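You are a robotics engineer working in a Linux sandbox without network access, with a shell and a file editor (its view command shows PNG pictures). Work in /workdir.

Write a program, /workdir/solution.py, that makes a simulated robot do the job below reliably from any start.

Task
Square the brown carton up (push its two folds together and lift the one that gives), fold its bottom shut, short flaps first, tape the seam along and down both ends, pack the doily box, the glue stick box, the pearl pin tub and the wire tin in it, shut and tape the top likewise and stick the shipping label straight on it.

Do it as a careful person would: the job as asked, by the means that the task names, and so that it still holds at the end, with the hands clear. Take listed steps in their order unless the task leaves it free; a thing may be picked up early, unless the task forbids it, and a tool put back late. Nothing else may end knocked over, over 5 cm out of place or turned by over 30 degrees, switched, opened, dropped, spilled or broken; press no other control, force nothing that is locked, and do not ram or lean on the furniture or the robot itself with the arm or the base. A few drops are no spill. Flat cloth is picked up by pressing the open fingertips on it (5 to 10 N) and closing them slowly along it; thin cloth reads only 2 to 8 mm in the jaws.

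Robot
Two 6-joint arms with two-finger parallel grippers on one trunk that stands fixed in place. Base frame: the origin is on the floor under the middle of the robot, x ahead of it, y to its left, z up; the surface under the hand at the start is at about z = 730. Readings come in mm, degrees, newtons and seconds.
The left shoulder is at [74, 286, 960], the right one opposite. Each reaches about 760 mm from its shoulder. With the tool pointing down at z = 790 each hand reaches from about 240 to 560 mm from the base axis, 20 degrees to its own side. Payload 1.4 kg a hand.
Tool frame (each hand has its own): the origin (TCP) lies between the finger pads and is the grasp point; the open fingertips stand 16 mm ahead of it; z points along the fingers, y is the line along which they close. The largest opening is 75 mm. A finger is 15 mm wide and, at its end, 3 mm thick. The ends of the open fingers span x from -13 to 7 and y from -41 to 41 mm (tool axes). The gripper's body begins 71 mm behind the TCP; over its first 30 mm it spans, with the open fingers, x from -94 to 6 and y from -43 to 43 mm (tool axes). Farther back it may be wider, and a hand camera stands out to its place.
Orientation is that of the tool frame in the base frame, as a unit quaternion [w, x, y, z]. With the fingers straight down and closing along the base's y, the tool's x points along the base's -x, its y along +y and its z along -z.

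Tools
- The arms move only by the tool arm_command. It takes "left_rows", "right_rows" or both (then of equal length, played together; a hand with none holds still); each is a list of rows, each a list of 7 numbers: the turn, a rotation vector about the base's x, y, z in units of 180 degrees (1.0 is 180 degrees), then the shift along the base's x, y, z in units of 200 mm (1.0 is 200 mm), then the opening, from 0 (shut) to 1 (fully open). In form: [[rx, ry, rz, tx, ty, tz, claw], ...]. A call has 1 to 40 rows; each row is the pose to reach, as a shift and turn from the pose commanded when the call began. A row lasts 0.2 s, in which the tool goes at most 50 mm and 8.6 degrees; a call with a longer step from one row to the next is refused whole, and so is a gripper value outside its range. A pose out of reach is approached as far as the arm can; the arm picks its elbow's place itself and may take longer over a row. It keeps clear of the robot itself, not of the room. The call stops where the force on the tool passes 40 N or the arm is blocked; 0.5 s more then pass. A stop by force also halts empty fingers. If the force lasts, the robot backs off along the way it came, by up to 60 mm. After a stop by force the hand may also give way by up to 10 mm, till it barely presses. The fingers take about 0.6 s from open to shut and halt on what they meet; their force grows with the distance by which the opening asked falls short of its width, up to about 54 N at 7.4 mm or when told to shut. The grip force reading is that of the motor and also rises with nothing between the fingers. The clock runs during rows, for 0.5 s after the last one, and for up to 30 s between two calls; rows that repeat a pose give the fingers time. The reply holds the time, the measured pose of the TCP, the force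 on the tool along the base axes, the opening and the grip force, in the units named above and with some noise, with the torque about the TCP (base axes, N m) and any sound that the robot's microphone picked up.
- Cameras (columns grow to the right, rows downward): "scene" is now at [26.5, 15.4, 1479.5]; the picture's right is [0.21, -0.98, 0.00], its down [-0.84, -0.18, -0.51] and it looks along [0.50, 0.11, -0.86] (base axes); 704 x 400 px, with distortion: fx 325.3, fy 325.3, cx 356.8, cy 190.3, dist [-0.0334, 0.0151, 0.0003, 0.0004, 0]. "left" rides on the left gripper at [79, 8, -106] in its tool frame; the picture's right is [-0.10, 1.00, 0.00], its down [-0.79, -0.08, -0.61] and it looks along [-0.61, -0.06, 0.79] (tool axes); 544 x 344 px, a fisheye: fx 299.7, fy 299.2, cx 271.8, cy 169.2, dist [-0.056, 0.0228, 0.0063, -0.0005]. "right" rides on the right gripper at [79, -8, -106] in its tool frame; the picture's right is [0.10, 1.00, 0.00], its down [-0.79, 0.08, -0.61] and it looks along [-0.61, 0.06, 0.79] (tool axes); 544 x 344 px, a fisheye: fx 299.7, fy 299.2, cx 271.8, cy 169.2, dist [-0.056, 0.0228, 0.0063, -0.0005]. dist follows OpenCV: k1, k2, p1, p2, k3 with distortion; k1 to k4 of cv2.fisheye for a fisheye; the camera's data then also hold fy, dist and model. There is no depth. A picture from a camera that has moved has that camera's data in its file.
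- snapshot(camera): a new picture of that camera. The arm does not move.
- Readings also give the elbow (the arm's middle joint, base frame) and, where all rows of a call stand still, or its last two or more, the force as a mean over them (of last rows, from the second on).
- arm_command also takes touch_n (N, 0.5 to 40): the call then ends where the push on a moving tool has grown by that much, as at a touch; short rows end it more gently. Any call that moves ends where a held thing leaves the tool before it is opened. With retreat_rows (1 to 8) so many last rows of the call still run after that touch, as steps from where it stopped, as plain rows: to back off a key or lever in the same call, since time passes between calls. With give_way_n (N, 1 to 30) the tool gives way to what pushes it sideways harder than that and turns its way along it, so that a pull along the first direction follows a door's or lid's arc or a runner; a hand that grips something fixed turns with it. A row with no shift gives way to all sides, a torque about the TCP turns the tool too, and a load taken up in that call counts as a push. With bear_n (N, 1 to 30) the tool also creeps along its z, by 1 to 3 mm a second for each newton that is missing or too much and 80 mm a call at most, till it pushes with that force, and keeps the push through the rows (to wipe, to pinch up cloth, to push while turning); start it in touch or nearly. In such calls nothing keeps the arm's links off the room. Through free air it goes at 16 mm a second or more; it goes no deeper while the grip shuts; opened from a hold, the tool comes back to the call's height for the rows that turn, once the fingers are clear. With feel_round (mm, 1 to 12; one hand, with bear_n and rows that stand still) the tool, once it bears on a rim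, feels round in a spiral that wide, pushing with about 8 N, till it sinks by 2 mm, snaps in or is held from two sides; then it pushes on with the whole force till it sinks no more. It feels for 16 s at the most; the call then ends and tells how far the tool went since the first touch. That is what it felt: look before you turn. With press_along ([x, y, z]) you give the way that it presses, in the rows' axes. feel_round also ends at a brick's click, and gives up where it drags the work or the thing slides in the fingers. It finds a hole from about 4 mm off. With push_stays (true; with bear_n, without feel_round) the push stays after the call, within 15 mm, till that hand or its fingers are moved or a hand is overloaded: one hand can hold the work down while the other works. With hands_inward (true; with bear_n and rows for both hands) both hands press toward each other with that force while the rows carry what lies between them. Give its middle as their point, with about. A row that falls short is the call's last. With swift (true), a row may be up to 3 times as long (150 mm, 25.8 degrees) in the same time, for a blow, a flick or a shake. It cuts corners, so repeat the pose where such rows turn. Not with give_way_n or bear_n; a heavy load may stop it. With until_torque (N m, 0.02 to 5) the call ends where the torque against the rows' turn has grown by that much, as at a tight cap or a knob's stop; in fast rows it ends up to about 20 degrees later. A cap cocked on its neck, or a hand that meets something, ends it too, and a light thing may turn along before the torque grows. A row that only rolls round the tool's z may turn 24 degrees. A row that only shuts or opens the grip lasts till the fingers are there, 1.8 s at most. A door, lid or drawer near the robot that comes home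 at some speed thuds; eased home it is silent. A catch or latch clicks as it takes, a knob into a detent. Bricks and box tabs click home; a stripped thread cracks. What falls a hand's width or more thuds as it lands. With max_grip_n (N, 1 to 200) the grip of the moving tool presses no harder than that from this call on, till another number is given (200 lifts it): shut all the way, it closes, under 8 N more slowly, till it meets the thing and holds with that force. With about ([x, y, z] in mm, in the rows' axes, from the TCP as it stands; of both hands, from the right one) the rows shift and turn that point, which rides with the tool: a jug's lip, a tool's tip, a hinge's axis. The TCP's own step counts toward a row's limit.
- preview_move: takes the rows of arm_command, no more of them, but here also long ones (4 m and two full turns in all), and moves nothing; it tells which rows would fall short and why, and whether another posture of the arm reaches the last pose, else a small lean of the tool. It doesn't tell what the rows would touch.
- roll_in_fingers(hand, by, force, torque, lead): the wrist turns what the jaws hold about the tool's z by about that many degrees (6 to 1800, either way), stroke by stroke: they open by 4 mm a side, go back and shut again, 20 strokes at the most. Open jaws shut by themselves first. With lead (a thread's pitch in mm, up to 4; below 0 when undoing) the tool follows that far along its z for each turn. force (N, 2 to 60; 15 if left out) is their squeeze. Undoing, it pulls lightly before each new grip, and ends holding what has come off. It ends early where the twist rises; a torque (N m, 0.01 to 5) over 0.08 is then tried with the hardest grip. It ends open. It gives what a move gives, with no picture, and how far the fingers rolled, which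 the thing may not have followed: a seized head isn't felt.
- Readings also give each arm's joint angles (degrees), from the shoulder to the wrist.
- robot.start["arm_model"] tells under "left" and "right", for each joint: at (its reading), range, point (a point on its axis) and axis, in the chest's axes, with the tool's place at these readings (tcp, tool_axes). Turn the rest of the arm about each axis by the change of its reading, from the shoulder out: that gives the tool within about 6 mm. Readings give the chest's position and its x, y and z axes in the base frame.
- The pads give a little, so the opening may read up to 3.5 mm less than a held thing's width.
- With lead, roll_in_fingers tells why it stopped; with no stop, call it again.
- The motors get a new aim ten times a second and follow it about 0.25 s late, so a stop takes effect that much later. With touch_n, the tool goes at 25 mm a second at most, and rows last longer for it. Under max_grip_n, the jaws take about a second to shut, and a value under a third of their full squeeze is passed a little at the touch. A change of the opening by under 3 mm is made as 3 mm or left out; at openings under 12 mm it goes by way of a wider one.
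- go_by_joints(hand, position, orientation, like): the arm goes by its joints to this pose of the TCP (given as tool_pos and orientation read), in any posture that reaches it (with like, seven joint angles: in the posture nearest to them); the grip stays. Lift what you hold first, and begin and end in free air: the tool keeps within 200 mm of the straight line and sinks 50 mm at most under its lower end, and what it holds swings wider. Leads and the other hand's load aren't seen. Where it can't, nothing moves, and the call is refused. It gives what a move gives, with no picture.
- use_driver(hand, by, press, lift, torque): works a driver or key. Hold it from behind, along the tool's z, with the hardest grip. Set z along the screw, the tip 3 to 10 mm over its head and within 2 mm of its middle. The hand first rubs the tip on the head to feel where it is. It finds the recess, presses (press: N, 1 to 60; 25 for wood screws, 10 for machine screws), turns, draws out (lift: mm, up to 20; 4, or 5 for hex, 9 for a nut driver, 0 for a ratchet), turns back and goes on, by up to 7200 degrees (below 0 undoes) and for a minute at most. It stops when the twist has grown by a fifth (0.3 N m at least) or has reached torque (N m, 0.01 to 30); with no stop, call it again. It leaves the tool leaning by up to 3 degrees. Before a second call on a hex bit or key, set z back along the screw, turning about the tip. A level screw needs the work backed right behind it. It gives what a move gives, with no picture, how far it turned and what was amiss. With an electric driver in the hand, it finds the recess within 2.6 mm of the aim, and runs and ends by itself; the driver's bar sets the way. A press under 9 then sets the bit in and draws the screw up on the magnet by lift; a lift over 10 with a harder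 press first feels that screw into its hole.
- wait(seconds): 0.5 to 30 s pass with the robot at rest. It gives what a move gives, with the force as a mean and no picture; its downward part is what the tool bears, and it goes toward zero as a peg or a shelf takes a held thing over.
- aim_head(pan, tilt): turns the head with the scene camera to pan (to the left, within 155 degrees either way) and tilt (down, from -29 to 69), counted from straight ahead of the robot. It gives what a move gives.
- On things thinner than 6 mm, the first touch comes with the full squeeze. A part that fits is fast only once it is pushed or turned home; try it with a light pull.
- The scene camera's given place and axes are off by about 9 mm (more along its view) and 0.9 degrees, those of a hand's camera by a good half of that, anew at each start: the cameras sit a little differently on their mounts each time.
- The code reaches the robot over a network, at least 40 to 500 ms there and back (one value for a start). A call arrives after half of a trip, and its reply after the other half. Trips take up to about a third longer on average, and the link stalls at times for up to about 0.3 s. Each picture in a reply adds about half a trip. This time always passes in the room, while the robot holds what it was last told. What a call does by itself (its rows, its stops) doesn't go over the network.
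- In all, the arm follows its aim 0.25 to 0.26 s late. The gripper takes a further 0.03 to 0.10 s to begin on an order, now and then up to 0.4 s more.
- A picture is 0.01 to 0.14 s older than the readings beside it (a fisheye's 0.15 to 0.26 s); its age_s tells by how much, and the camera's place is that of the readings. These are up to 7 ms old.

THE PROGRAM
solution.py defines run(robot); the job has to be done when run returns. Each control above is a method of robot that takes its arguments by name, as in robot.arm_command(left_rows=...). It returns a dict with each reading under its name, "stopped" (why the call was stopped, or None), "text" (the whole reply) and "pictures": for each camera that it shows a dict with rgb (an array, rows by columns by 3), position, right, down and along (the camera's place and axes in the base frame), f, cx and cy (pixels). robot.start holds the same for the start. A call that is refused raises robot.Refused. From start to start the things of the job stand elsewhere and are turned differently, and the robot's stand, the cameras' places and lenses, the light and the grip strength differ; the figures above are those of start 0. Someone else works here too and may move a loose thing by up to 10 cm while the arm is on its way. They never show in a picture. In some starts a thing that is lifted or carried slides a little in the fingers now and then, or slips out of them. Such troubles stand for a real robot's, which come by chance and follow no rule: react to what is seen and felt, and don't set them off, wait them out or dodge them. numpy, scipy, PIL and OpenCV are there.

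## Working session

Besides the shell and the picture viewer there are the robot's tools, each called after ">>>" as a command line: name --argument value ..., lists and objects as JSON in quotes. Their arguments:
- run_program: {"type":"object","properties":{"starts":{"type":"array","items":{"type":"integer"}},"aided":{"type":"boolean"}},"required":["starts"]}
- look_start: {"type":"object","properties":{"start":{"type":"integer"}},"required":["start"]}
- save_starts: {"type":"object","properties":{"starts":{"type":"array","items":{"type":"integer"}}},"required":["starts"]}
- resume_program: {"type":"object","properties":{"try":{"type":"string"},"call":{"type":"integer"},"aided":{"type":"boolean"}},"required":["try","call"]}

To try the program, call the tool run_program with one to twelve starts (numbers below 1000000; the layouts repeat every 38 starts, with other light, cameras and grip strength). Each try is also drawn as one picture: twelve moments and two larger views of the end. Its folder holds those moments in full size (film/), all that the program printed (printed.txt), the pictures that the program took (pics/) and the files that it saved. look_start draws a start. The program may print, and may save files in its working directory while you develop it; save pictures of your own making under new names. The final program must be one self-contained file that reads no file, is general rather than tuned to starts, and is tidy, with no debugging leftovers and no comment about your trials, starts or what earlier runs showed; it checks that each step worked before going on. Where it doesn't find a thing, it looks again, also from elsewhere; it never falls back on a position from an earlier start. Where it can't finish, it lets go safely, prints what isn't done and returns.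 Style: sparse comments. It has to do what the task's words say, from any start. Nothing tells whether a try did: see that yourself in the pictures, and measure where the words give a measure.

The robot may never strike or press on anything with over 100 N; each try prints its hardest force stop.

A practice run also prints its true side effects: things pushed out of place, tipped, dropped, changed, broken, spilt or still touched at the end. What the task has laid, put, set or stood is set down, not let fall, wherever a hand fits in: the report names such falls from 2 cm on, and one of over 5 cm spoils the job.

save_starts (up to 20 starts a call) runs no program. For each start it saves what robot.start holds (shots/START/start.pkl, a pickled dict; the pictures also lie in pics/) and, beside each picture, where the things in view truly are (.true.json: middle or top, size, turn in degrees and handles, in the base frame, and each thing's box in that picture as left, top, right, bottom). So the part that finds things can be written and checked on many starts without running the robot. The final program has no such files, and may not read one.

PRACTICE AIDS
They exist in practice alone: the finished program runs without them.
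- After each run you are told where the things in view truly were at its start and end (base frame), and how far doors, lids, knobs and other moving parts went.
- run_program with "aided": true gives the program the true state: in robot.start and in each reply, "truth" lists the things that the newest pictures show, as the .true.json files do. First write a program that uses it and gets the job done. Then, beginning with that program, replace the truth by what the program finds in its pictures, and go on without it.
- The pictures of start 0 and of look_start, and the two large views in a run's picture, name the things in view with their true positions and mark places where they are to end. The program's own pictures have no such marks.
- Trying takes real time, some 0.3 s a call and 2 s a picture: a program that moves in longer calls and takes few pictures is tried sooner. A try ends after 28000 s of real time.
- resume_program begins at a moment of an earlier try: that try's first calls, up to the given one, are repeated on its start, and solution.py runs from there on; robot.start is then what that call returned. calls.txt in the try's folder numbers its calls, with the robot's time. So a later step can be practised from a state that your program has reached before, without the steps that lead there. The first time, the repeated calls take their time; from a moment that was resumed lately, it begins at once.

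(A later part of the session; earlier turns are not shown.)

```bash
cd /workdir/dev; cat lg.sh; W=220 ./lg.sh 128_4022 312 328; echo; W=200 ./lg.sh 128_4017 70 115
```

```text
#!/bin/bash
# lg.sh RUN_START from to [pattern] : log lines between call numbers
d=$(ls -d /workdir/runs/${1/_/_start}); awk -v a=$2 -v b=$3 '{ if (match($0,/[#@][0-9]+/)) n=substr($0,RSTART+1,RLENGTH-1)+0; if (n>=a && n<=b) print }' $d/log.txt | grep -E "${4:-.}" | cut -c1-${W:-200}
@312 confirm glue stick box  err [1.  2.3] -0.3
  #313 take:60<pack:234 {'touch_n': 12} L [312.  400.9 754.8] F[0.5 0.  1.2] o62.0   
  #314 take:64<pack:234 {'max_grip_n': 7} L [312.  401.2 754.5] F[ 0.3 -0.5 -0.6] o39.6   
  #315 take:65<pack:234 {'max_grip_n': 18} L [312.  401.2 754.5] F[-0.5 -1.3 -1. ] o39.3   
  #316 take:71<pack:234  L [312.1 401.  777.4] F[ 0.3 -0.1 -1.8] o39.3   
  #317 stow:173<pack:235  L [362.3   7.5 947.6] F[-3.2  3.  -2. ] o39.3   
@318 expect [-0.8 -0.6  0. ] c[406, 51, 777] y-45 t90 bbf=90 fbf=90 lbf=90 lw=87 rbf=90
  #319 stow:175<pack:235  L [379.1  25.2 812.7] F[ 1.3 -0.6  0.8] o39.3   
  #320 stow:177<pack:235 {'touch_n': 8} L [386.5  29.2 767.4] F[ 0.6 -2.4  6.1] o39.4   {'the left forearm leant on something, up to 7 N': ''}
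  #321 stow:181<pack:235 {'max_grip_n': 200} L [387.9  28.1 766.2] F[-3.3  2.3  2.8] o48.4   {'the left forearm leant on something, up to 8 N': ''}
  #322 stow:183<pack:235  L [363.9   8.2 944.4] F[-1.4  1.4 -0.6] o48.4   {'the left forearm leant on something, up to 7 N': ''}
  #323 packed:188<pack:236  L [339.8  32.7 943.2] F[-1.   1.4  0.7] o75.0   
  #324 view:36<packed:189 {'seconds': 0.5} L [339.5  32.7 943.7] F[-0.5 -0.4 -0.9] o75.0 R [ 269.8 -435.2  995.9] F[ 0.5  0.9 -0.1] o0.0   
  #326 packed:190<pack:236  L [287.4 406.  994.8] F[-0.6 -0.3 -0.5] o75.0   
  #327 anchor left moved [-5.4 -1.4  3.1] packed:190<pack:236
@327 packed True 0.1s
== 8 packing the doily box call 327 t580 | c[407, 51, 777] y-45 t90 bbf=90 fbf=90 lbf=90 lw=87 rbf=90 | glue -16,42,18 y0 t0
@328 carton [361.9  -1.1] -45.2 skew 92.4 [2. 1. 0. 3.] agree 0.83 err [3.2 1. ] -0.2 -0.3 | c[407, 51, 777] y-45 t90 bbf=90 fbf=90 lbf=90 lw=87 rbf=90 0.1s

@70 expect [0. 0. 0.] c[370, -140, 732] y-46 t0 lw=2
  #71 touch_down:53<slide_flat:139 {'touch_n': 6} L [ 343.7 -100.6  760.3] F[ 2.  -1.3  2. ] o0.0  stopped in row 9 (left hand): touch [line] 
  #72 touch_down:53<slide_flat:139 {'touch_n': 6} R [ 505.7 -262.8  755.5] F[-2.7  0.1  1.2] o0.0  stopped in row 8 (right hand): touch [line] 
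  #73 slide_flat:146<square:132  L [393.9  30.1 756.6] F[-0.3 -1.2  5.2] o0.0 R [ 390.2 -201.6  754.1] F[ 3.6 -3.1  7.9] o0.0   
  #74 slide_flat:147<square:132  L [393.2  27.9 786.9] F[ 3.  -1.  -1.9] o0.0 R [ 389.9 -202.8  783. ] F[ 0.1  0.1 -1. ] o0.0   
  #75 square:134<attempt:15  L [ 290.2  403.7 1004.6] F[-1.5 -1.3 -2. ] o0.0 R [ 262.1 -446.   996.6] F[2.3 0.4 0.9] o0.0   
@78 carton [384.5 -14.2] -91.0 skew 2.0 [] agree 0.87 err [-1.5  6.8] 1.0 0.0 | c[386, -21, 732] y-92 t0 lw=2 0.1s
@78 squaring_place (array([380., -10., 730.]), -88.0) 0.1s
@79 locate doily box worth 0.54 [253.8 153.9  30.7] err [-1.2  3.9] 2.7 0.1s
@79 locate glue stick box worth 0.92 [285.4 312.4  10.1] err [-4.6  6.4] 1.1 0.1s
@79 locate pearl pin tub worth 0.91 [ 641.9 -203.1    0. ] err [1.9 8.9] 0.0 0.0s
@79 locate wire tin worth 0.85 [ 663.8 -329.7    0. ] err [3.8 8.3] 0.0 0.0s
  #80 square_up:159<square:129  L [391.  116.  776.1] F[-0.2  0.7  1.8] o0.0 R [ 375.6 -292.6  762.2] F[-0.6 -0.2  1.2] o9.4   
@81 expect [ 0.4 -0.2 -0.6] c[386, -21, 732] y-92 t0 lw=2
  #82 touch_down:53<square_up:161 {'touch_n': 6} L [389.1 115.  748.9] F[ 1.6  0.5 -0.8] o0.0  stopped in row 10 (left hand): touch [line] 
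  #83 touch_down:53<square_up:161 {'touch_n': 6} R [ 376.1 -292.6  742.8] F[0.4 0.1 0.7] o9.4  stopped in row 8 (right hand): touch [line] 
  #84 square_up:163<square:129  L [387.2  89.4 753.2] F[-1.3 13.7  8.2] o0.0 R [ 376.1 -266.9  744.1] F[  0.3 -11.4   5.9] o8.6   
  #85 arc:170<square_up:174  L [385.8  90.  753.8] F[-0.6 14.7  7.9] o0.0 R [ 383.2 -254.3  820.5] F[  1.9 -18.7   3.6] o8.2   
!! #85 Upset the carton's fold didn't rise square_up:176<square:129
  #86 withdraw:26<attempt:18 {'seconds': 1.5} L [385.7  90.2 753.8] F[-0.8 14.3  7. ] o0.0 R [ 383.2 -254.   820.8] F[  2.1 -16.4   3.4] o8.2   
  #87 withdraw:37<attempt:18 {'max_grip_n': 200} L [385.7  90.5 753.3] F[ 2.1 -0.2 -0.8] o11.5 R [ 384.  -257.4  820.8] F[-0.1 -0.5 -0.1] o20.5   
  #88 withdraw:38<attempt:18  L [385.7 103.6 802.8] F[ 0.1 -0.6 -0.9] o11.5 R [ 383.1 -265.8  872.1] F[-0.2  0.9 -0.7] o20.5   
  #89 withdraw:40<attempt:18  L [ 288.8  402.3 1004.8] F[1.8 0.7 0.8] o11.5 R [ 264.  -446.4  998.3] F[ 1.3 -1.1  1.3] o20.5   
@92 carton [384.8  -8.5] -90.3 skew 2.0 [] agree 0.88 err [-1.2  6.5] 0.7 0.0 | c[386, -15, 732] y-91 t0 lw=2 0.1s
@92 squaring_place (array([380., -10., 730.]), -88.0) 0.1s
@93 locate doily box worth 0.55 [254.1 153.7  30.7] err [-0.9  3.7] 2.7 0.0s
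@93 locate glue stick box worth 0.92 [285.6 312.5  10.1] err [-4.4  6.5] 1.1 0.0s
@93 locate pearl pin tub worth 0.91 [ 641.8 -203.2    0. ] err [1.8 8.8] 0.0 0.0s
@93 locate wire tin worth 0.85 [ 665.2 -329.9    0. ] err [5.2 8.1] 0.0 0.0s
  #94 square_up:159<square:129  L [389.2 122.  775.6] F[-0.2  0.   1.1] o0.0 R [ 377.9 -287.6  760.8] F[-0.7 -0.2  0.5] o9.6   
@95 expect [0. 0. 0.] c[386, -15, 732] y-91 t0 lw=2
  #96 touch_down:53<square_up:161 {'touch_n': 6} L [387.4 120.5 749.2] F[ 0.5  0.2 -0.1] o0.0  stopped in row 10 (left hand): touch [line] 
  #97 touch_down:53<square_up:161 {'touch_n': 6} R [ 377.5 -287.1  742.8] F[-0.3 -1.1  0.2] o9.6  stopped in row 7 (right hand): touch [line] 
  #98 square_up:163<square:129  L [386.3  95.1 753.3] F[-0.4 12.4  8.7] o0.0 R [ 377.5 -261.3  743.6] F[ -1.6 -11.    6.4] o9.0   
  #99 arc:170<square_up:174  L [385.4  95.8 754.1] F[ 1.4 13.3  5. ] o0.0 R [ 382.5 -248.9  818.6] F[  2.4 -18.3   2.4] o8.3   
!! #99 Upset the carton's fold didn't rise square_up:176<square:129
  #100 withdraw:26<attempt:18 {'seconds': 1.5} L [385.2  95.9 754. ] F[ 0.1 15.   8. ] o0.0 R [ 382.3 -248.8  818.6] F[  0.6 -16.7   3.1] o8.3   
  #101 withdraw:37<attempt:18 {'max_grip_n': 200} L [385.3  96.6 754.1] F[ 0.2  0.4 -0.1] o12.0 R [ 382.6 -252.8  817.5] F[0.1 0.3 0.8] o19.8   
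  #102 withdraw:38<attempt:18  L [384.4 109.9 803.5] F[ 1.2 -0.2 -1.4] o12.0 R [ 381.8 -261.6  869.4] F[-0.7  1.4 -1.4] o19.8   
  #103 withdraw:40<attempt:18  L [ 290.1  400.8 1004.8] F[ 2.3 -0.2  2.5] o12.0 R [ 262.5 -447.1  996.7] F[ 0.5 -0.4  0.8] o19.8   
@106 carton [384.8  -2.5] -90.3 skew 2.0 [] agree 0.88 err [-1.2  6.5] 0.7 0.0 | c[386, -9, 732] y-91 t0 lw=2 0.0s
@106 squaring_place (array([380., -10., 730.]), -88.0) 0.1s
@107 locate doily box worth 0.55 [254.  153.7  30.1] err [-1.   3.7] 2.1 0.0s
@107 locate glue stick box worth 0.92 [286.  312.4   9.9] err [-4.   6.4] 0.9 0.0s
@107 locate pearl pin tub worth 0.91 [ 642.5 -203.2    0. ] err [2.5 8.8] 0.0 0.0s
@107 locate wire tin worth 0.85 [ 664.1 -329.9    0. ] err [4.1 8.1] 0.0 0.0s
  #108 square_up:159<square:129  L [389.4 127.5 775.6] F[-0.8  0.   1.5] o0.0 R [ 378.5 -282.2  761.6] F[-0.9  2.   0.6] o10.9   
@109 expect [0. 0. 0.] c[386, -9, 732] y-91 t0 lw=2
  #110 touch_down:53<square_up:161 {'touch_n': 6} L [387.2 127.  748.7] F[-1.8  0.3  0. ] o0.0  stopped in row 10 (left hand): touch [line] 
  #111 touch_down:53<square_up:161 {'touch_n': 6} R [ 377.9 -281.6  743. ] F[ 0.6 -0.8 -0.3] o10.9  stopped in row 7 (right hand): touch [line] 
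  #112 square_up:163<square:129  L [385.2 101.3 750.6] F[ 1.3 12.8  5.7] o0.0 R [ 379.1 -255.5  743.9] F[  2.1 -12.6   5.9] o10.2   
  #113 arc:170<square_up:174  L [383.8 100.9 750.2] F[ 1.6 11.9  3.3] o0.0 R [ 383.3 -225.7  827.3] F[  3.2 -10.8   6. ] o10.2   
  #114 arc:170<square_up:177  L [384.2 102.5 748.7] F[-0.7  3.7  4. ] o0.0 R [ 385.3 -115.1  878.7] F[-2.2 -1.8  2.9] o10.9   
  #115 bear:60<square_up:178 {'seconds': 0.5} L [384.3 102.5 748.7] F[-0.2  6.1  4. ] o0.0 R [ 385.3 -115.1  878.8] F[-1.8 -1.9  2.8] o10.9   
```

```bash
cd /workdir/runs; grep -l "didn't rise" */log.txt | while read f; do echo $f $(grep -c "Upset the carton's fold didn't rise" $f); done; echo; ls -d 1[12]*_start* | wc -l; grep -h "^!!" 1[123]?_start*/log.txt | sed -E 's/#[0-9]+ //' | cut -c1-110 | sort | uniq -c | sort -rn | head -40
```

```text
110_start18/log.txt 1
128_start4017/log.txt 2

71
      9 !! Upset the doily box can't be moved out of the way make_way:99<square:127
      8 !! Upset the tape doesn't run along the whole seam and down both ends tape_seam:194<attempt:15
      7 !! Upset stopped in row 5 (right hand): the held thing left the tool; the commanded pose is now the measured o
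      4 !! Upset the doily box has moved confirm:129<take:55
      4 !! Upset stopped in row 32 (left hand): the arm was blocked (arm near the other arm); the commanded pose is no
      3 !! Upset the wire tin has moved confirm:122<take:55
      3 !! Upset the glue stick box has moved confirm:129<take:55
      3 !! Upset the doily box has moved confirm:122<take:55
      3 !! Upset row 8 (row 8: the arm would meet the robot's body; short by 30.0 mm and 6.0 degrees) drag:109<draw_ou
      2 !! Upset the glue stick box has moved confirm:130<take:56
      2 !! Upset the doily box has moved confirm:130<take:56
      2 !! Upset the carton's fold didn't rise square_up:176<square:129
      2 !! Upset stopped in row 7 (right hand): the held thing left the tool; the commanded pose is now the measured o
      2 !! Upset stopped in row 3 (left hand): the held thing left the tool; the commanded pose is now the measured on
      2 !! Upset stopped in row 1 (left hand): the held thing left the tool; the commanded pose is now the measured on
      2 !! Stuck the doily box can't be found find:116<survey:101
      1 !! Upset the wire tin has moved confirm:130<take:56
      1 !! Upset the wire tin has moved confirm:129<take:55
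      1 !! Upset the tape gun has moved confirm:129<take_gun:81
      1 !! Upset the tape gun has moved confirm:122<take_gun:81
      1 !! Upset the pearl pin tub has moved confirm:130<take:56
      1 !! Upset the pearl pin tub has moved confirm:129<take:55
      1 !! Upset the pearl pin tub has moved confirm:123<take:55
      1 !! Upset the hand met something over the glue stick box take:62<pack:234
      1 !! Upset the gun's handle isn't in the fingers take_gun:89<park:168
      1 !! Upset the glue stick box has moved confirm:122<take:55
      1 !! Upset the doily box has moved confirm:123<take:55
      1 !! Upset the doily box has moved confirm:122<take:43
      1 !! Upset the carton's fold didn't rise square_up:174<square:129
      1 !! Upset the carton has moved expect:206<<lambda>:235
      1 !! Upset the carton can't be brought to its place standing:79<shut_flaps:147
      1 !! Upset stopped in row 8 (right hand): the held thing left the tool; the commanded pose is now the measured o
      1 !! Upset stopped in row 6 (right hand): the held thing left the tool; the commanded pose is now the measured o
      1 !! Upset stopped in row 6 (left hand): the force on the tool passed its limit at 40 N (the readings are from a
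      1 !! Upset stopped in row 4 (right hand): the held thing left the tool; the commanded pose is now the measured o
      1 !! Upset stopped in row 3 (left hand): the force on the tool passed its limit at 40 N (the readings are from a
      1 !! Upset stopped in row 25 (right hand): the held thing left the tool; the commanded pose is now the measured 
      1 !! Upset stopped in row 24 (right hand): the held thing left the tool; the commanded pose is now the measured 
      1 !! Upset stopped in row 18 (right hand): the held thing left the tool; the commanded pose is now the measured 
      1 !! Upset row 8 (row 8: the arm would meet the robot's body; short by 32.0 mm and 6.0 degrees) drag:109<draw_ou
```

```bash
cd /workdir/runs; for d in 12[68]_start*; do grep -h -B1 "arc:170<square_up:174" $d/log.txt | grep -E "^  #" | sed -E 's/ +/ /g' | cut -c1-150 | sed "s/^/$d /"; done
```

```text
126_start4000  #96 square_up:163<square:129 L [369.3 90.7 780.8] F[-0.8 0.7 -0.5] o0.0 R [ 404. -233.8 756.1] F[-0.7 -0.1 0.2] o8.1 
126_start4000  #97 arc:170<square_up:174 L [374.5 73.8 794.6] F[ 0.8 -0.6 -0.5] o0.0 R [ 399.2 -184.6 845.9] F[ 2.5 -0.5 0. ] o8.1 
126_start4000  #136 square_up:163<square:129 L [353.4 100.2 742.7] F[-1.4 6.7 1.4] o0.0 R [ 399.1 -245.3 754.3] F[ 1.2 -8.4 2.9] o9.2 
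126_start4000  #137 arc:170<square_up:174 L [351.9 100.9 740.6] F[ 0.6 7. -0.9] o0.0 R [ 393.7 -212.9 839.7] F[ 1.6 -8.9 2.1] o9.2 
126_start4001  #147 square_up:163<square:129 L [364.7 132.7 749. ] F[-1.7 13.1 6.8] o0.0 R [ 389.3 -224.6 751.7] F[ 2.3 -12.3 6.8] o9.6 
126_start4001  #148 arc:170<square_up:174 L [363. 133. 747.6] F[-1.1 13.5 3.5] o0.0 R [ 388.6 -194.5 833.6] F[ -0.9 -11.5 6.8] o9.6 
126_start4002  #98 square_up:163<square:129 L [372.1 126.4 743. ] F[-2.9 13.1 5.9] o0.0 R [ 387.1 -227.4 747.3] F[ 2. -11.8 5.8] o9.0 
126_start4002  #99 arc:170<square_up:174 L [371.9 127.1 742.1] F[-3.4 9.3 1.3] o0.0 R [ 388.3 -195.8 829.9] F[ 1.5 -11.6 5.9] o9.0 
126_start4003  #98 square_up:163<square:129 L [364. 97.6 746.7] F[ 0.5 12.3 6.9] o0.0 R [ 380.8 -260.3 749.6] F[ 2.7 -13.9 8. ] o9.2 
126_start4003  #99 arc:170<square_up:174 L [362.5 98.3 745.5] F[-1.1 12.2 2.5] o0.0 R [ 379.4 -229.1 833.6] F[ 2.5 -11.2 4.9] o9.5 
126_start4004  #98 square_up:163<square:129 L [381.7 109.8 756.5] F[-3. 9.7 4.8] o0.0 R [ 394.4 -245.4 746.6] F[ 2.6 -11.4 5.4] o9.0 
126_start4004  #99 arc:170<square_up:174 L [379.5 111.1 755. ] F[-1.5 10.2 3.3] o0.0 R [ 393. -211.4 830. ] F[ -0.4 -12. 6.6] o9.0 
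126_start4005  #98 square_up:163<square:129 L [371. 142.2 745.1] F[-2.7 10.6 4.5] o0.0 R [ 383.9 -212.7 748.1] F[ 1.6 -10.9 3.1] o9.2 
126_start4005  #99 arc:170<square_up:174 L [370.7 142.5 744.7] F[-1.3 12.3 4.4] o0.0 R [ 384.8 -182.3 831. ] F[ 2.3 -12.7 4.9] o9.4 
126_start4007  #111 square_up:163<square:129 L [365.2 146.9 745.3] F[-1.2 11.8 4.8] o0.0 R [ 387.6 -205.7 750.8] F[ -0.1 -11.7 3.6] o9.3 
126_start4007  #112 arc:170<square_up:174 L [365.4 146.1 743.8] F[ 0.3 11.7 3.1] o0.0 R [ 384.3 -172.7 835.1] F[ 1.4 -12.7 6.5] o9.3 
126_start4008  #110 square_up:163<square:129 L [369.3 85.2 744.4] F[ 1.1 12.6 5.7] o0.0 R [ 382. -268.6 751.9] F[ -1. -10.5 5.7] o9.4 
126_start4008  #111 arc:170<square_up:174 L [367.9 85.6 743.4] F[ 0.6 10.6 3.5] o0.0 R [ 381.6 -238.1 833.8] F[-0.7 -9.4 6.3] o9.4 
126_start4009  #98 square_up:163<square:129 L [379.9 129.4 747.3] F[-1.2 10.4 3.8] o0.0 R [ 399.7 -225.9 745.8] F[ 1.4 -11. 4.8] o8.5 
126_start4009  #99 arc:170<square_up:174 L [377.8 129.5 745.5] F[-0.3 10.2 -0.8] o0.0 R [ 398.6 -195.7 827.9] F[-1.7 -9.3 4. ] o8.5 
126_start4010  #98 square_up:163<square:129 L [371.1 126.2 748.9] F[-1. 10.2 3.4] o0.0 R [ 390.5 -226.9 751.4] F[ 3.1 -10.8 5.1] o9.4 
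126_start4010  #99 arc:170<square_up:174 L [369.8 126.8 747.3] F[-1.2 10.7 2.4] o0.0 R [ 391.5 -196.2 834. ] F[ 0.7 -11.5 5.4] o9.4 
126_start4011  #98 square_up:163<square:129 L [365.7 88.8 749.6] F[-0.4 11.2 3.8] o0.0 R [ 386.3 -266.6 751.1] F[ 2.5 -11.5 7. ] o8.4 
126_start4011  #99 arc:170<square_up:174 L [363.7 89.7 748. ] F[1.3 9.6 3. ] o0.0 R [ 386. -234.9 834.3] F[ -1.1 -10.2 5.6] o8.7 
128_start4006  #84 square_up:163<square:129 L [385. 87.8 746.9] F[-0.1 10.1 5. ] o0.0 R [ 403.1 -268.3 747.4] F[ -0.3 -10.4 5.9] o8.7 
128_start4006  #85 arc:170<square_up:174 L [384.4 87.6 746.5] F[ 3.3 11.5 2.6] o0.0 R [ 405.6 -236. 832. ] F[ 0.8 -11. 5.5] o8.8 
128_start4012  #125 square_up:163<square:129 L [384.2 87.6 742.3] F[2.4 9. 3. ] o0.0 R [ 360.5 -265.6 748.5] F[ 0.9 -12. 3.2] o7.4 
128_start4012  #126 arc:170<square_up:174 L [383.1 88. 740.9] F[3.7 9.8 4.4] o0.0 R [ 363.4 -234.7 832.6] F[-0.8 -9.2 4.7] o9.7 
128_start4013  #98 square_up:163<square:129 L [383.4 90.3 748.8] F[-0.5 11.2 6.5] o0.0 R [ 377.5 -264. 745.7] F[ 0.5 -9.3 -0.4] o7.6 
128_start4013  #99 arc:170<square_up:174 L [382.3 90. 747.9] F[-0.5 11.3 4. ] o0.0 R [ 377.9 -236.5 826.5] F[ 1.1 -11.6 6.6] o9.7 
128_start4014  #98 square_up:163<square:129 L [379.2 85.7 743.9] F[ 1.7 11.4 5.6] o0.0 R [ 382.8 -268.9 747.5] F[ -1.7 -10.1 0.4] o9.3 
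128_start4014  #99 arc:170<square_up:174 L [377. 85.9 743. ] F[-0.3 11.6 3.8] o0.0 R [ 387.6 -237.1 830.5] F[ 1.9 -12.5 6.4] o9.3 
128_start4015  #110 square_up:163<square:129 L [371.9 88.1 745.4] F[-2.1 10.5 5.5] o0.0 R [ 387.1 -269.2 751.2] F[ 0.3 -9.3 3.1] o9.3 
128_start4015  #111 arc:170<square_up:174 L [370.7 87.7 744.3] F[2.6 9.7 4.7] o0.0 R [ 390.5 -238. 834.4] F[ 0.7 -9.9 3.8] o9.5 
128_start4016  #84 square_up:163<square:129 L [385.5 79.6 750.6] F[-0.3 12.1 6.8] o0.0 R [ 389.9 -271.1 747.6] F[ 1.5 -11.6 7.3] o8.1 
128_start4016  #85 arc:170<square_up:174 L [383.3 79.4 749.4] F[ 1.8 11.9 6.1] o0.0 R [ 388.8 -241.8 829. ] F[ 1.3 -11. 5.3] o9.7 
128_start4017  #84 square_up:163<square:129 L [387.2 89.4 753.2] F[-1.3 13.7 8.2] o0.0 R [ 376.1 -266.9 744.1] F[ 0.3 -11.4 5.9] o8.6 
128_start4017  #85 arc:170<square_up:174 L [385.8 90. 753.8] F[-0.6 14.7 7.9] o0.0 R [ 383.2 -254.3 820.5] F[ 1.9 -18.7 3.6] o8.2 
128_start4017  #98 square_up:163<square:129 L [386.3 95.1 753.3] F[-0.4 12.4 8.7] o0.0 R [ 377.5 -261.3 743.6] F[ -1.6 -11. 6.4] o9.0 
128_start4017  #99 arc:170<square_up:174 L [385.4 95.8 754.1] F[ 1.4 13.3 5. ] o0.0 R [ 382.5 -248.9 818.6] F[ 2.4 -18.3 2.4] o8.3 
128_start4017  #112 square_up:163<square:129 L [385.2 101.3 750.6] F[ 1.3 12.8 5.7] o0.0 R [ 379.1 -255.5 743.9] F[ 2.1 -12.6 5.9] o10.2 
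128_start4017  #113 arc:170<square_up:174 L [383.8 100.9 750.2] F[ 1.6 11.9 3.3] o0.0 R [ 383.3 -225.7 827.3] F[ 3.2 -10.8 6. ] o10.2 
128_start4018  #98 square_up:163<square:129 L [372.5 144.9 747.3] F[ 1.8 11.3 6.3] o0.0 R [ 383.8 -211.5 747.4] F[ 1. -12.3 4.7] o7.5 
128_start4018  #99 arc:170<square_up:174 L [369.6 146. 745.9] F[ 1.4 10.7 3.2] o0.0 R [ 381.5 -180.2 830.4] F[ 1.1 -11.5 4.5] o9.6 
128_start4019  #112 square_up:163<square:129 L [368.1 162.2 747.5] F[-2.4 9.8 2.6] o0.0 R [ 423.7 -185.6 750.2] F[ 3.5 -10. 2.9] o8.6 
128_start4019  #113 arc:170<square_up:174 L [365.9 162.8 746.6] F[-2.2 8. -0.2] o0.0 R [ 419.1 -153.3 834.9] F[ 4.4 -9.2 4.3] o8.6 
128_start4020  #125 square_up:163<square:129 L [373.5 85.1 748.3] F[-1.7 9.9 2.8] o0.0 R [ 385.4 -275.4 743.3] F[ 2.9 -11.6 5.1] o9.3 
128_start4020  #126 arc:170<square_up:174 L [372.6 85.5 746.7] F[1.5 8.9 0. ] o0.0 R [ 387.7 -243.5 826.6] F[ 3.2 -10.3 4.6] o9.4 
128_start4021  #84 square_up:163<square:129 L [383.4 131. 748. ] F[-0.9 14. 6.5] o0.0 R [ 392.7 -226.8 745.7] F[ 2.1 -12.7 3.9] o9.2 
128_start4021  #85 arc:170<square_up:174 L [381.4 131.5 746.4] F[-1.3 11.3 3. ] o0.0 R [ 393.8 -194.7 829.4] F[ 2.6 -12.9 5.7] o9.2 
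128_start4022  #112 square_up:163<square:129 L [356.8 194.7 746.2] F[ 0.5 11.3 4.5] o0.0 R [ 369.8 -162.8 746.6] F[ 1.7 -11.5 3.9] o7.5 
128_start4022  #113 arc:170<square_up:174 L [354.5 195.2 744.8] F[ 1. 11. 3.4] o0.0 R [ 367.6 -134.1 827.9] F[ 0.6 -12.7 6.9] o9.6 
```

>>> run_program --starts '[4023,4024,4025,4026,4027,4028,4029,4030,4031,4032,4033,4034]' --aided true

```text
start 4023: the program ran to its end; ended at 909 s after 523 calls; force stops 0; side effects: none; picture: runs/132_start4023/film.png
truly, at the start (base frame, mm): brown carton middle [312.0, -11.0, 732.0], turned -103.0 degrees; doily box middle [418.0, 181.0, 746.0], turned -30.0 degrees; brown carton inside top [274.0, -2.0, 803.0], turned -103.0 degrees; glue stick box middle [312.0, 272.0, 741.0], turned 128.0 degrees; pearl pin tub middle [550.0, -273.0, 747.0], turned 76.0 degrees; wire tin middle [639.0, -374.0, 743.0], turned 36.0 degrees; shipping label middle [563.0, 295.0, 805.0], turned -100.0 degrees; teal tape gun middle [436.0, -485.0, 759.0], turned 21.0 degrees; doily ruffle middle [214.0, 504.0, 769.0], turned 31.0 degrees; ribbon bow middle [320.0, 524.0, 762.0], turned 101.0 degrees; doily ruffle middle [132.0, 488.0, 769.0], turned -16.0 degrees; doily ruffle middle [198.0, 588.0, 769.0], turned -110.0 degrees; doily ruffle middle [280.0, 604.0, 769.0], turned -63.0 degrees; pick board middle [206.0, 546.0, 743.0], turned -79.0 degrees; doily ruffle middle [115.0, 572.0, 769.0], turned -157.0 degrees; brown carton right top flap middle [350.0, -194.0, 734.0], turned to -0.0 degrees (shut 90.0, open 0.0)
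truly, at the end (base frame, mm): brown carton middle [471.0, -13.0, 777.0], turned -55.0 degrees; shipping label middle [393.0, -65.0, 825.0], turned -146.0 degrees; doily ruffle middle [214.0, 504.0, 769.0], turned 31.0 degrees; ribbon bow middle [320.0, 524.0, 762.0], turned 101.0 degrees; doily ruffle middle [132.0, 488.0, 769.0], turned -16.0 degrees; doily ruffle middle [280.0, 604.0, 769.0], turned -63.0 degrees; doily ruffle middle [198.0, 588.0, 769.0], turned -110.0 degrees; pick board middle [206.0, 546.0, 743.0], turned -79.0 degrees; teal tape gun middle [434.0, -484.0, 759.0], turned 22.0 degrees; label feeder middle [588.0, 290.0, 767.0], turned -100.0 degrees; brown carton back wall middle [358.0, -101.0, 777.0], turned to 92.7 degrees (shut 90.0, open 0.0); brown carton right top flap middle [451.0, -112.0, 819.0], turned to 89.9 degrees (shut 90.0, open 0.0); brown carton back top flap middle [387.0, -81.0, 823.0], turned to 90.2 degrees (shut 90.0, open 0.0); brown carton right wall middle [473.0, -140.0, 777.0], turned to 87.3 degrees (shut 90.0, open 0.0); brown carton left wall middle [356.0, 26.0, 777.0], turned to 87.3 degrees (shut 90.0, open 0.0)
truly, parts that move: brown carton right top flap turns from 90 (shut) to 0 (open) degrees: -0 at the start, -0.7 to 160 on the way, 89.9 at the end; brown carton left wall turns from 90 (shut) to 0 (open) degrees: 2 at the start, 2 to 135 on the way, 87.3 at the end; brown carton left top flap turns from 90 (shut) to 0 (open) degrees: 0 at the start, -5.7 to 97.9 on the way, 89.9 at the end; brown carton left bottom flap turns from 90 (shut) to 0 (open) degrees: 0 at the start, -5.8 to 98.5 on the way, 89.7 at the end; brown carton front top flap turns from 90 (shut) to 0 (open) degrees: 0 at the start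, -2.2 to 90.3 on the way, 90.2 at the end; brown carton front bottom flap turns from 90 (shut) to 0 (open) degrees: 0 at the start, -0.2 to 90.5 on the way, 90 at the end; brown carton back wall turns from 90 (shut) to 0 (open) degrees: 178 at the start, 45 to 178 on the way, 92.7 at the end; brown carton back top flap turns from 90 (shut) to 0 (open) degrees: 0 at the start, -1.6 to 90.3 on the way, 90.2 at the end
@255 taped [1.0, 1.0, 1.0] 0.3s
  #292 stow:179<pack:235 {'touch_n': 8} L [374.8  -2.6 767.3] F[ 2.4 -4.1  3.9] o39.2   {'the left forearm leant on something, up to 6 N': ''}
  #293 stow:183<pack:235 {'max_grip_n': 200} L [375.7  -3.2 766.8] F[-0.3 -0.4  1.8] o48.2   {'the left forearm leant on something, up to 6 N': ''}
  #294 stow:185<pack:235  L [352.9 -20.4 952.5] F[ 0.2  0.4 -1.9] o48.2   {'the left forearm leant on something, up to 7 N': ''}
@467 taped [1.0, 1.0, 1.0] 0.3s
  ~ label -2.3215255737304688 1.0283356417359188
== done call 523 t909 c[471, -13, 777] y-55 t90 bbf=90 btf=90 fbf=90 ftf=90 lbf=90 ltf=90 lw=87 rbf=90 rtf=90 | doily -14,-10,23 y8 t0 | glue -11,49,18 y9 t0 | pearl 10,2,56 y-9 t0 | wire -48,-4,52 y21 t0 | shipping -6,-22,95 y89 t0

start 4024: the program ran to its end; ended at 1126 s after 534 calls; force stops 0; side effects: none; picture: runs/132_start4024/film.png
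truly, at the start (base frame, mm): brown carton middle [304.0, -42.0, 732.0], turned -91.0 degrees; doily box middle [317.0, 188.0, 746.0], turned 38.0 degrees; brown carton inside top [264.0, -41.0, 803.0], turned -91.0 degrees; glue stick box middle [257.0, 385.0, 741.0], turned 52.0 degrees; pearl pin tub middle [527.0, -98.0, 747.0], turned -37.0 degrees; wire tin middle [637.0, -257.0, 743.0], turned 45.0 degrees; shipping label middle [512.0, 351.0, 805.0], turned -84.0 degrees; teal tape gun middle [411.0, -377.0, 759.0], turned 25.0 degrees; brown carton left wall middle [305.0, -12.0, 738.0], turned to 2.0 degrees (shut 90.0, open 0.0); brown carton left bottom flap middle [227.0, -10.0, 738.0], turned to 0.0 degrees (shut 90.0, open 0.0); brown carton left top flap middle [382.0, -13.0, 738.0], turned to 0.0 degrees (shut 90.0, open 0.0); brown carton front bottom flap middle [223.0, -40.0, 732.0], turned to 0.0 degrees (shut 90.0, open 0.0); brown carton front top flap middle [385.0, -43.0, 732.0], turned to 0.0 degrees (shut 90.0, open 0.0); brown carton right top flap middle [379.0, -213.0, 734.0], turned to -0.0 degrees (shut 90.0, open 0.0); brown carton right wall middle [301.0, -212.0, 734.0], turned to 2.0 degrees (shut 90.0, open 0.0); brown carton right bottom flap middle [224.0, -211.0, 734.0], turned to -0.0 degrees (shut 90.0, open 0.0)
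truly, at the end (base frame, mm): brown carton middle [469.0, -11.0, 777.0], turned -53.0 degrees; shipping label middle [390.0, -61.0, 825.0], turned -142.0 degrees; teal tape gun middle [412.0, -380.0, 759.0], turned 25.0 degrees; doily ruffle middle [179.0, 610.0, 769.0], turned 31.0 degrees; ribbon bow middle [284.0, 630.0, 762.0], turned 101.0 degrees; label feeder middle [538.0, 354.0, 767.0], turned -84.0 degrees; pick board middle [171.0, 652.0, 743.0], turned -79.0 degrees; doily ruffle middle [245.0, 710.0, 769.0], turned -63.0 degrees; brown carton back wall middle [358.0, -103.0, 777.0], turned to 92.7 degrees (shut 90.0, open 0.0); brown carton back top flap middle [387.0, -81.0, 823.0], turned to 90.1 degrees (shut 90.0, open 0.0); brown carton right top flap middle [453.0, -110.0, 819.0], turned to 90.8 degrees (shut 90.0, open 0.0); brown carton right wall middle [475.0, -138.0, 777.0], turned to 87.3 degrees (shut 90.0, open 0.0); brown carton left wall middle [351.0, 24.0, 777.0], turned to 87.3 degrees (shut 90.0, open 0.0)
truly, parts that move: brown carton left wall turns from 90 (shut) to 0 (open) degrees: 2 at the start, 2 to 135 on the way, 87.3 at the end; brown carton left bottom flap turns from 90 (shut) to 0 (open) degrees: 0 at the start, -5.4 to 97 on the way, 89.7 at the end; brown carton left top flap turns from 90 (shut) to 0 (open) degrees: 0 at the start, -5.8 to 95.1 on the way, 89.8 at the end; brown carton front bottom flap turns from 90 (shut) to 0 (open) degrees: 0 at the start, -0.8 to 90.4 on the way, 90 at the end; brown carton front top flap turns from 90 (shut) to 0 (open) degrees: 0 at the start, -1.3 to 90.3 on the way, 90.2 at the end; brown carton right top flap turns from 90 (shut) to 0 (open) degrees: -0 at the start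, -0 to 160.5 on the way, 90.8 at the end; brown carton right wall turns from 90 (shut) to 0 (open) degrees: 2 at the start, 2 to 92.9 on the way, 87.3 at the end; brown carton right bottom flap turns from 90 (shut) to 0 (open) degrees: -0 at the start, -0 to 158.4 on the way, 89.7 at the end
@266 taped [1.0, 1.0, 1.0] 0.3s
@480 taped [1.0, 1.0, 1.0] 0.3s
  ~ label 0.0 1.0358379501385042
== done call 534 t1126 c[469, -11, 777] y-53 t90 bbf=90 btf=90 fbf=90 ftf=90 lbf=90 ltf=90 lw=87 rbf=90 rtf=91 | doily -24,-7,23 y6 t0 | glue -18,51,18 y6 t0 | pearl 5,-1,56 y-26 t0 | wire -54,-8,52 y32 t0 | shipping -11,-22,95 y-89 t0

start 4025: the program ran to its end; ended at 1078 s after 536 calls; force stops 0; side effects: none; picture: runs/132_start4025/film.png
truly, at the start (base frame, mm): brown carton middle [431.0, -73.0, 732.0], turned -81.0 degrees; doily box middle [439.0, 168.0, 746.0], turned -38.0 degrees; brown carton inside top [392.0, -79.0, 803.0], turned -81.0 degrees; glue stick box middle [353.0, 294.0, 741.0], turned 138.0 degrees; pearl pin tub middle [680.0, -191.0, 747.0], turned -45.0 degrees; wire tin middle [763.0, -317.0, 743.0], turned 114.0 degrees; shipping label middle [593.0, 283.0, 805.0], turned -83.0 degrees; brown carton left bottom flap middle [350.0, -55.0, 738.0], turned to 0.0 degrees (shut 90.0, open 0.0); brown carton left wall middle [427.0, -44.0, 738.0], turned to 2.0 degrees (shut 90.0, open 0.0); brown carton front bottom flap middle [351.0, -86.0, 732.0], turned to 0.0 degrees (shut 90.0, open 0.0); brown carton left top flap middle [503.0, -32.0, 738.0], turned to 0.0 degrees (shut 90.0, open 0.0); brown carton front top flap middle [512.0, -61.0, 732.0], turned to 0.0 degrees (shut 90.0, open 0.0); brown carton back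 bottom flap middle [372.0, -224.0, 741.0], turned to 0.0 degrees (shut 90.0, open 0.0); teal tape gun middle [538.0, -452.0, 759.0], turned 23.0 degrees; brown carton back wall middle [452.0, -212.0, 741.0], turned to 178.0 degrees (shut 90.0, open 0.0); label feeder middle [618.0, 287.0, 767.0], turned -83.0 degrees
truly, at the end (base frame, mm): brown carton middle [476.0, -12.0, 777.0], turned -49.0 degrees; shipping label middle [406.0, -73.0, 825.0], turned -138.0 degrees; doily ruffle middle [238.0, 523.0, 769.0], turned -16.0 degrees; doily ruffle middle [320.0, 539.0, 769.0], turned 31.0 degrees; doily ruffle middle [221.0, 607.0, 769.0], turned -157.0 degrees; ribbon bow middle [426.0, 559.0, 762.0], turned 101.0 degrees; doily ruffle middle [304.0, 623.0, 769.0], turned -110.0 degrees; pick board middle [312.0, 581.0, 743.0], turned -79.0 degrees; doily ruffle middle [386.0, 639.0, 769.0], turned -63.0 degrees; teal tape gun middle [533.0, -453.0, 759.0], turned 23.0 degrees; brown carton back wall middle [371.0, -111.0, 777.0], turned to 92.7 degrees (shut 90.0, open 0.0); brown carton back top flap middle [398.0, -88.0, 823.0], turned to 90.2 degrees (shut 90.0, open 0.0); brown carton right top flap middle [466.0, -113.0, 819.0], turned to 89.9 degrees (shut 90.0, open 0.0); label feeder middle [618.0, 287.0, 767.0], turned -83.0 degrees; brown carton right wall middle [490.0, -139.0, 777.0], turned to 87.3 degrees (shut 90.0, open 0.0)
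truly, parts that move: brown carton left bottom flap turns from 90 (shut) to 0 (open) degrees: 0 at the start, -5 to 96.6 on the way, 89.7 at the end; brown carton left wall turns from 90 (shut) to 0 (open) degrees: 2 at the start, 2 to 135 on the way, 87.3 at the end; brown carton front bottom flap turns from 90 (shut) to 0 (open) degrees: 0 at the start, 0 to 90.4 on the way, 90 at the end; brown carton left top flap turns from 90 (shut) to 0 (open) degrees: 0 at the start, -5.8 to 96.4 on the way, 89.9 at the end; brown carton front top flap turns from 90 (shut) to 0 (open) degrees: 0 at the start, -1.3 to 90.3 on the way, 90.2 at the end; brown carton back bottom flap turns from 90 (shut) to 0 (open) degrees: 0 at the start, -1.2 to 90.3 on the way, 90 at the end; brown carton back wall turns from 90 (shut) to 0 (open) degrees: 178 at the start, 45 to 178 on the way, 92.7 at the end; brown carton back top flap turns from 90 (shut) to 0 (open) degrees: 0 at the start, -0.7 to 90.3 on the way, 90.2 at the end
@267 taped [1.0, 1.0, 1.0] 0.3s
  #305 stow:183<pack:235 {'max_grip_n': 200} L [380.   11.8 767.3] F[-1.3  1.1  1.7] o48.3   {'the left forearm leant on something, up to 4 N': ''}
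@482 taped [1.0, 1.0, 1.0] 0.3s
  ~ label 0.0 1.0143120960295475
== done call 536 t1077 c[476, -12, 777] y-49 t90 bbf=90 btf=90 fbf=90 ftf=90 lbf=90 ltf=90 lw=87 rbf=90 rtf=90 | doily -17,-12,23 y5 t3 | glue -11,48,18 y4 t0 | pearl 12,-2,54 y53 t3 | wire -45,-9,53 y32 t3 | shipping -3,-21,95 y-89 t0

start 4026: the program ran to its end; ended at 972 s after 561 calls; force stops 0; side effects: none; picture: runs/132_start4026/film.png
truly, at the start (base frame, mm): brown carton middle [304.0, 9.0, 732.0], turned -79.0 degrees; doily box middle [443.0, 191.0, 746.0], turned 102.0 degrees; brown carton inside top [265.0, 1.0, 803.0], turned -79.0 degrees; glue stick box middle [357.0, 405.0, 741.0], turned -164.0 degrees; pearl pin tub middle [540.0, -205.0, 747.0], turned -62.0 degrees; wire tin middle [612.0, -267.0, 743.0], turned -94.0 degrees; shipping label middle [479.0, 343.0, 805.0], turned -90.0 degrees; brown carton left wall middle [298.0, 39.0, 738.0], turned to 2.0 degrees (shut 90.0, open 0.0); brown carton left top flap middle [374.0, 53.0, 738.0], turned to 0.0 degrees (shut 90.0, open 0.0); brown carton left bottom flap middle [222.0, 24.0, 738.0], turned to 0.0 degrees (shut 90.0, open 0.0); brown carton front top flap middle [383.0, 25.0, 732.0], turned to 0.0 degrees (shut 90.0, open 0.0); teal tape gun middle [436.0, -415.0, 759.0], turned 21.0 degrees; brown carton front bottom flap middle [224.0, -7.0, 732.0], turned to 0.0 degrees (shut 90.0, open 0.0); label feeder middle [505.0, 343.0, 767.0], turned -90.0 degrees; brown carton right bottom flap middle [260.0, -173.0, 734.0], turned to -0.0 degrees (shut 90.0, open 0.0); brown carton back wall middle [330.0, -128.0, 741.0], turned to 178.0 degrees (shut 90.0, open 0.0)
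truly, at the end (base frame, mm): brown carton middle [478.0, -14.0, 777.0], turned -51.0 degrees; shipping label middle [402.0, -73.0, 825.0], turned -145.0 degrees; doily ruffle middle [214.0, 574.0, 769.0], turned 31.0 degrees; ribbon bow middle [320.0, 595.0, 762.0], turned 101.0 degrees; doily ruffle middle [132.0, 558.0, 769.0], turned -16.0 degrees; teal tape gun middle [431.0, -413.0, 759.0], turned 21.0 degrees; label feeder middle [505.0, 343.0, 767.0], turned -90.0 degrees; pick board middle [206.0, 617.0, 743.0], turned -79.0 degrees; doily ruffle middle [198.0, 659.0, 769.0], turned -110.0 degrees; doily ruffle middle [280.0, 675.0, 769.0], turned -63.0 degrees; brown carton back wall middle [369.0, -108.0, 777.0], turned to 92.7 degrees (shut 90.0, open 0.0); brown carton back top flap middle [397.0, -86.0, 823.0], turned to 90.1 degrees (shut 90.0, open 0.0); brown carton right top flap middle [464.0, -114.0, 819.0], turned to 89.9 degrees (shut 90.0, open 0.0); brown carton right wall middle [487.0, -140.0, 777.0], turned to 87.3 degrees (shut 90.0, open 0.0)
truly, parts that move: brown carton left wall turns from 90 (shut) to 0 (open) degrees: 2 at the start, 2 to 135 on the way, 87.3 at the end; brown carton left top flap turns from 90 (shut) to 0 (open) degrees: 0 at the start, -5.4 to 97.5 on the way, 89.8 at the end; brown carton left bottom flap turns from 90 (shut) to 0 (open) degrees: 0 at the start, -4.8 to 98.3 on the way, 89.7 at the end; brown carton front top flap turns from 90 (shut) to 0 (open) degrees: 0 at the start, -1.3 to 90.3 on the way, 90.2 at the end; brown carton front bottom flap turns from 90 (shut) to 0 (open) degrees: 0 at the start, -0.6 to 90.4 on the way, 90 at the end; brown carton right bottom flap turns from 90 (shut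) to 0 (open) degrees: -0 at the start, -0 to 161.1 on the way, 89.7 at the end; brown carton back wall turns from 90 (shut) to 0 (open) degrees: 178 at the start, 45 to 178 on the way, 92.7 at the end; brown carton back top flap turns from 90 (shut) to 0 (open) degrees: 0 at the start, -2.2 to 90.3 on the way, 90.1 at the end
!! #86 Upset the pearl pin tub has moved confirm:132<take:56
@294 taped [1.0, 1.0, 1.0] 0.3s
@506 taped [1.0, 1.0, 1.0] 0.3s
  ~ label -4.763648986816406 1.0117151431209603
== done call 561 t972 c[478, -14, 777] y-51 t90 bbf=90 btf=90 fbf=90 ftf=90 lbf=90 ltf=90 lw=87 rbf=90 rtf=90 | doily -19,-8,23 y2 t0 | glue 4,51,18 y7 t0 | pearl 4,-1,56 y19 t0 | wire -50,-6,52 y27 t0 | shipping -5,-25,95 y86 t0

start 4027: the program ran to its end; ended at 995 s after 561 calls; force stops 0; side effects: none; picture: runs/132_start4027/film.png
truly, at the start (base frame, mm): brown carton middle [374.0, -62.0, 732.0], turned -79.0 degrees; doily box middle [461.0, 132.0, 746.0], turned -40.0 degrees; brown carton inside top [335.0, -69.0, 803.0], turned -79.0 degrees; glue stick box middle [486.0, 372.0, 741.0], turned 38.0 degrees; pearl pin tub middle [612.0, -283.0, 747.0], turned -78.0 degrees; wire tin middle [753.0, -391.0, 743.0], turned -34.0 degrees; shipping label middle [549.0, 273.0, 805.0], turned -90.0 degrees; doily ruffle middle [285.0, 504.0, 769.0], turned 31.0 degrees; ribbon bow middle [390.0, 524.0, 762.0], turned 101.0 degrees; doily ruffle middle [351.0, 604.0, 769.0], turned -63.0 degrees; doily ruffle middle [268.0, 588.0, 769.0], turned -110.0 degrees; doily ruffle middle [202.0, 488.0, 769.0], turned -16.0 degrees; pick board middle [277.0, 546.0, 743.0], turned -79.0 degrees; doily ruffle middle [186.0, 572.0, 769.0],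 turned -157.0 degrees; brown carton right bottom flap middle [331.0, -243.0, 734.0], turned to -0.0 degrees (shut 90.0, open 0.0); teal tape gun middle [507.0, -485.0, 759.0], turned 21.0 degrees
truly, at the end (base frame, mm): brown carton middle [474.0, -12.0, 777.0], turned -54.0 degrees; shipping label middle [398.0, -66.0, 825.0], turned -144.0 degrees; doily ruffle middle [285.0, 504.0, 769.0], turned 31.0 degrees; doily ruffle middle [202.0, 488.0, 769.0], turned -16.0 degrees; ribbon bow middle [390.0, 524.0, 762.0], turned 101.0 degrees; doily ruffle middle [268.0, 588.0, 769.0], turned -110.0 degrees; doily ruffle middle [186.0, 572.0, 769.0], turned -157.0 degrees; pick board middle [277.0, 546.0, 743.0], turned -79.0 degrees; doily ruffle middle [351.0, 604.0, 769.0], turned -63.0 degrees; teal tape gun middle [505.0, -485.0, 759.0], turned 22.0 degrees; label feeder middle [575.0, 273.0, 767.0], turned -90.0 degrees; brown carton back wall middle [361.0, -101.0, 777.0], turned to 92.7 degrees (shut 90.0, open 0.0); brown carton right top flap middle [454.0, -111.0, 819.0], turned to 89.8 degrees (shut 90.0, open 0.0); brown carton back top flap middle [390.0, -80.0, 823.0], turned to 90.1 degrees (shut 90.0, open 0.0); brown carton right wall middle [476.0, -140.0, 777.0], turned to 87.3 degrees (shut 90.0, open 0.0)
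truly, parts that move: brown carton right bottom flap turns from 90 (shut) to 0 (open) degrees: -0 at the start, -0 to 158.9 on the way, 89.7 at the end; brown carton back bottom flap turns from 90 (shut) to 0 (open) degrees: 0 at the start, -1.2 to 90.3 on the way, 90 at the end; brown carton left wall turns from 90 (shut) to 0 (open) degrees: 2 at the start, 2 to 135 on the way, 87.3 at the end; brown carton left top flap turns from 90 (shut) to 0 (open) degrees: 0 at the start, -5.3 to 96.1 on the way, 89.8 at the end; brown carton left bottom flap turns from 90 (shut) to 0 (open) degrees: 0 at the start, -5.2 to 97.3 on the way, 89.7 at the end; brown carton front top flap turns from 90 (shut) to 0 (open) degrees: 0 at the start, -1.5 to 90.3 on the way, 90.2 at the end; brown carton front bottom flap turns from 90 (shut) to 0 (open) degrees: 0 at the start, 0 to 90.4 on the way, 90 at the end; brown carton back wall turns from 90 (shut) to 0 (open) degrees: 178 at the start, 45 to 178 on the way, 92.7 at the end
  #185 set_down:121<relocate:140  R [ 755.4 -397.2  791.2] F[ 3.8  0.1 -0.3] o31.2  stopped in row 1 (right hand): the held thing left the tool; the commanded pose is now the measured one 
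!! #185 Upset stopped in row 1 (right hand): the held thing left the tool; the commanded pose is now the measured one set_down:121<relocate:140
@283 taped [1.0, 1.0, 1.0] 0.3s
@495 taped [1.0, 1.0, 1.0] 0.3s
!! #502 Upset the shipping label has moved confirm:132<take_label:215
  ~ label 0.0 1.0051939058171746
== done call 561 t995 c[474, -12, 777] y-54 t90 bbf=90 btf=90 fbf=90 ftf=90 lbf=90 ltf=90 lw=87 rbf=90 rtf=90 | doily -15,-7,23 y8 t0 | glue -19,50,18 y9 t0 | pearl 10,4,56 y35 t0 | wire -48,-7,52 y-88 t0 | shipping -4,-22,95 y-90 t0

start 4028: the program ran to its end; ended at 763 s after 427 calls; force stops 0; side effects: none; picture: runs/132_start4028/film.png
truly, at the start (base frame, mm): brown carton middle [324.0, -78.0, 732.0], turned -70.0 degrees; doily box middle [226.0, 128.0, 746.0], turned -132.0 degrees; brown carton inside top [286.0, -91.0, 803.0], turned -70.0 degrees; glue stick box middle [236.0, 282.0, 741.0], turned 23.0 degrees; pearl pin tub middle [581.0, -277.0, 747.0], turned -10.0 degrees; wire tin middle [639.0, -344.0, 743.0], turned -171.0 degrees; shipping label middle [521.0, 232.0, 805.0], turned -92.0 degrees; brown carton left wall middle [313.0, -49.0, 738.0], turned to 2.0 degrees (shut 90.0, open 0.0); brown carton left bottom flap middle [241.0, -75.0, 738.0], turned to 0.0 degrees (shut 90.0, open 0.0); brown carton left top flap middle [386.0, -23.0, 738.0], turned to 0.0 degrees (shut 90.0, open 0.0); teal tape gun middle [451.0, -472.0, 759.0], turned 24.0 degrees; brown carton front bottom flap middle [247.0, -105.0, 732.0], turned to 0.0 degrees (shut 90.0, open 0.0); brown carton front top flap middle [400.0, -50.0, 732.0], turned to 0.0 degrees (shut 90.0, open 0.0); brown carton back wall middle [371.0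, -209.0, 741.0], turned to 178.0 degrees (shut 90.0, open 0.0); brown carton back bottom flap middle [294.0, -237.0, 741.0], turned to 0.0 degrees (shut 90.0, open 0.0); brown carton right bottom flap middle [308.0, -264.0, 734.0], turned to -0.0 degrees (shut 90.0, open 0.0)
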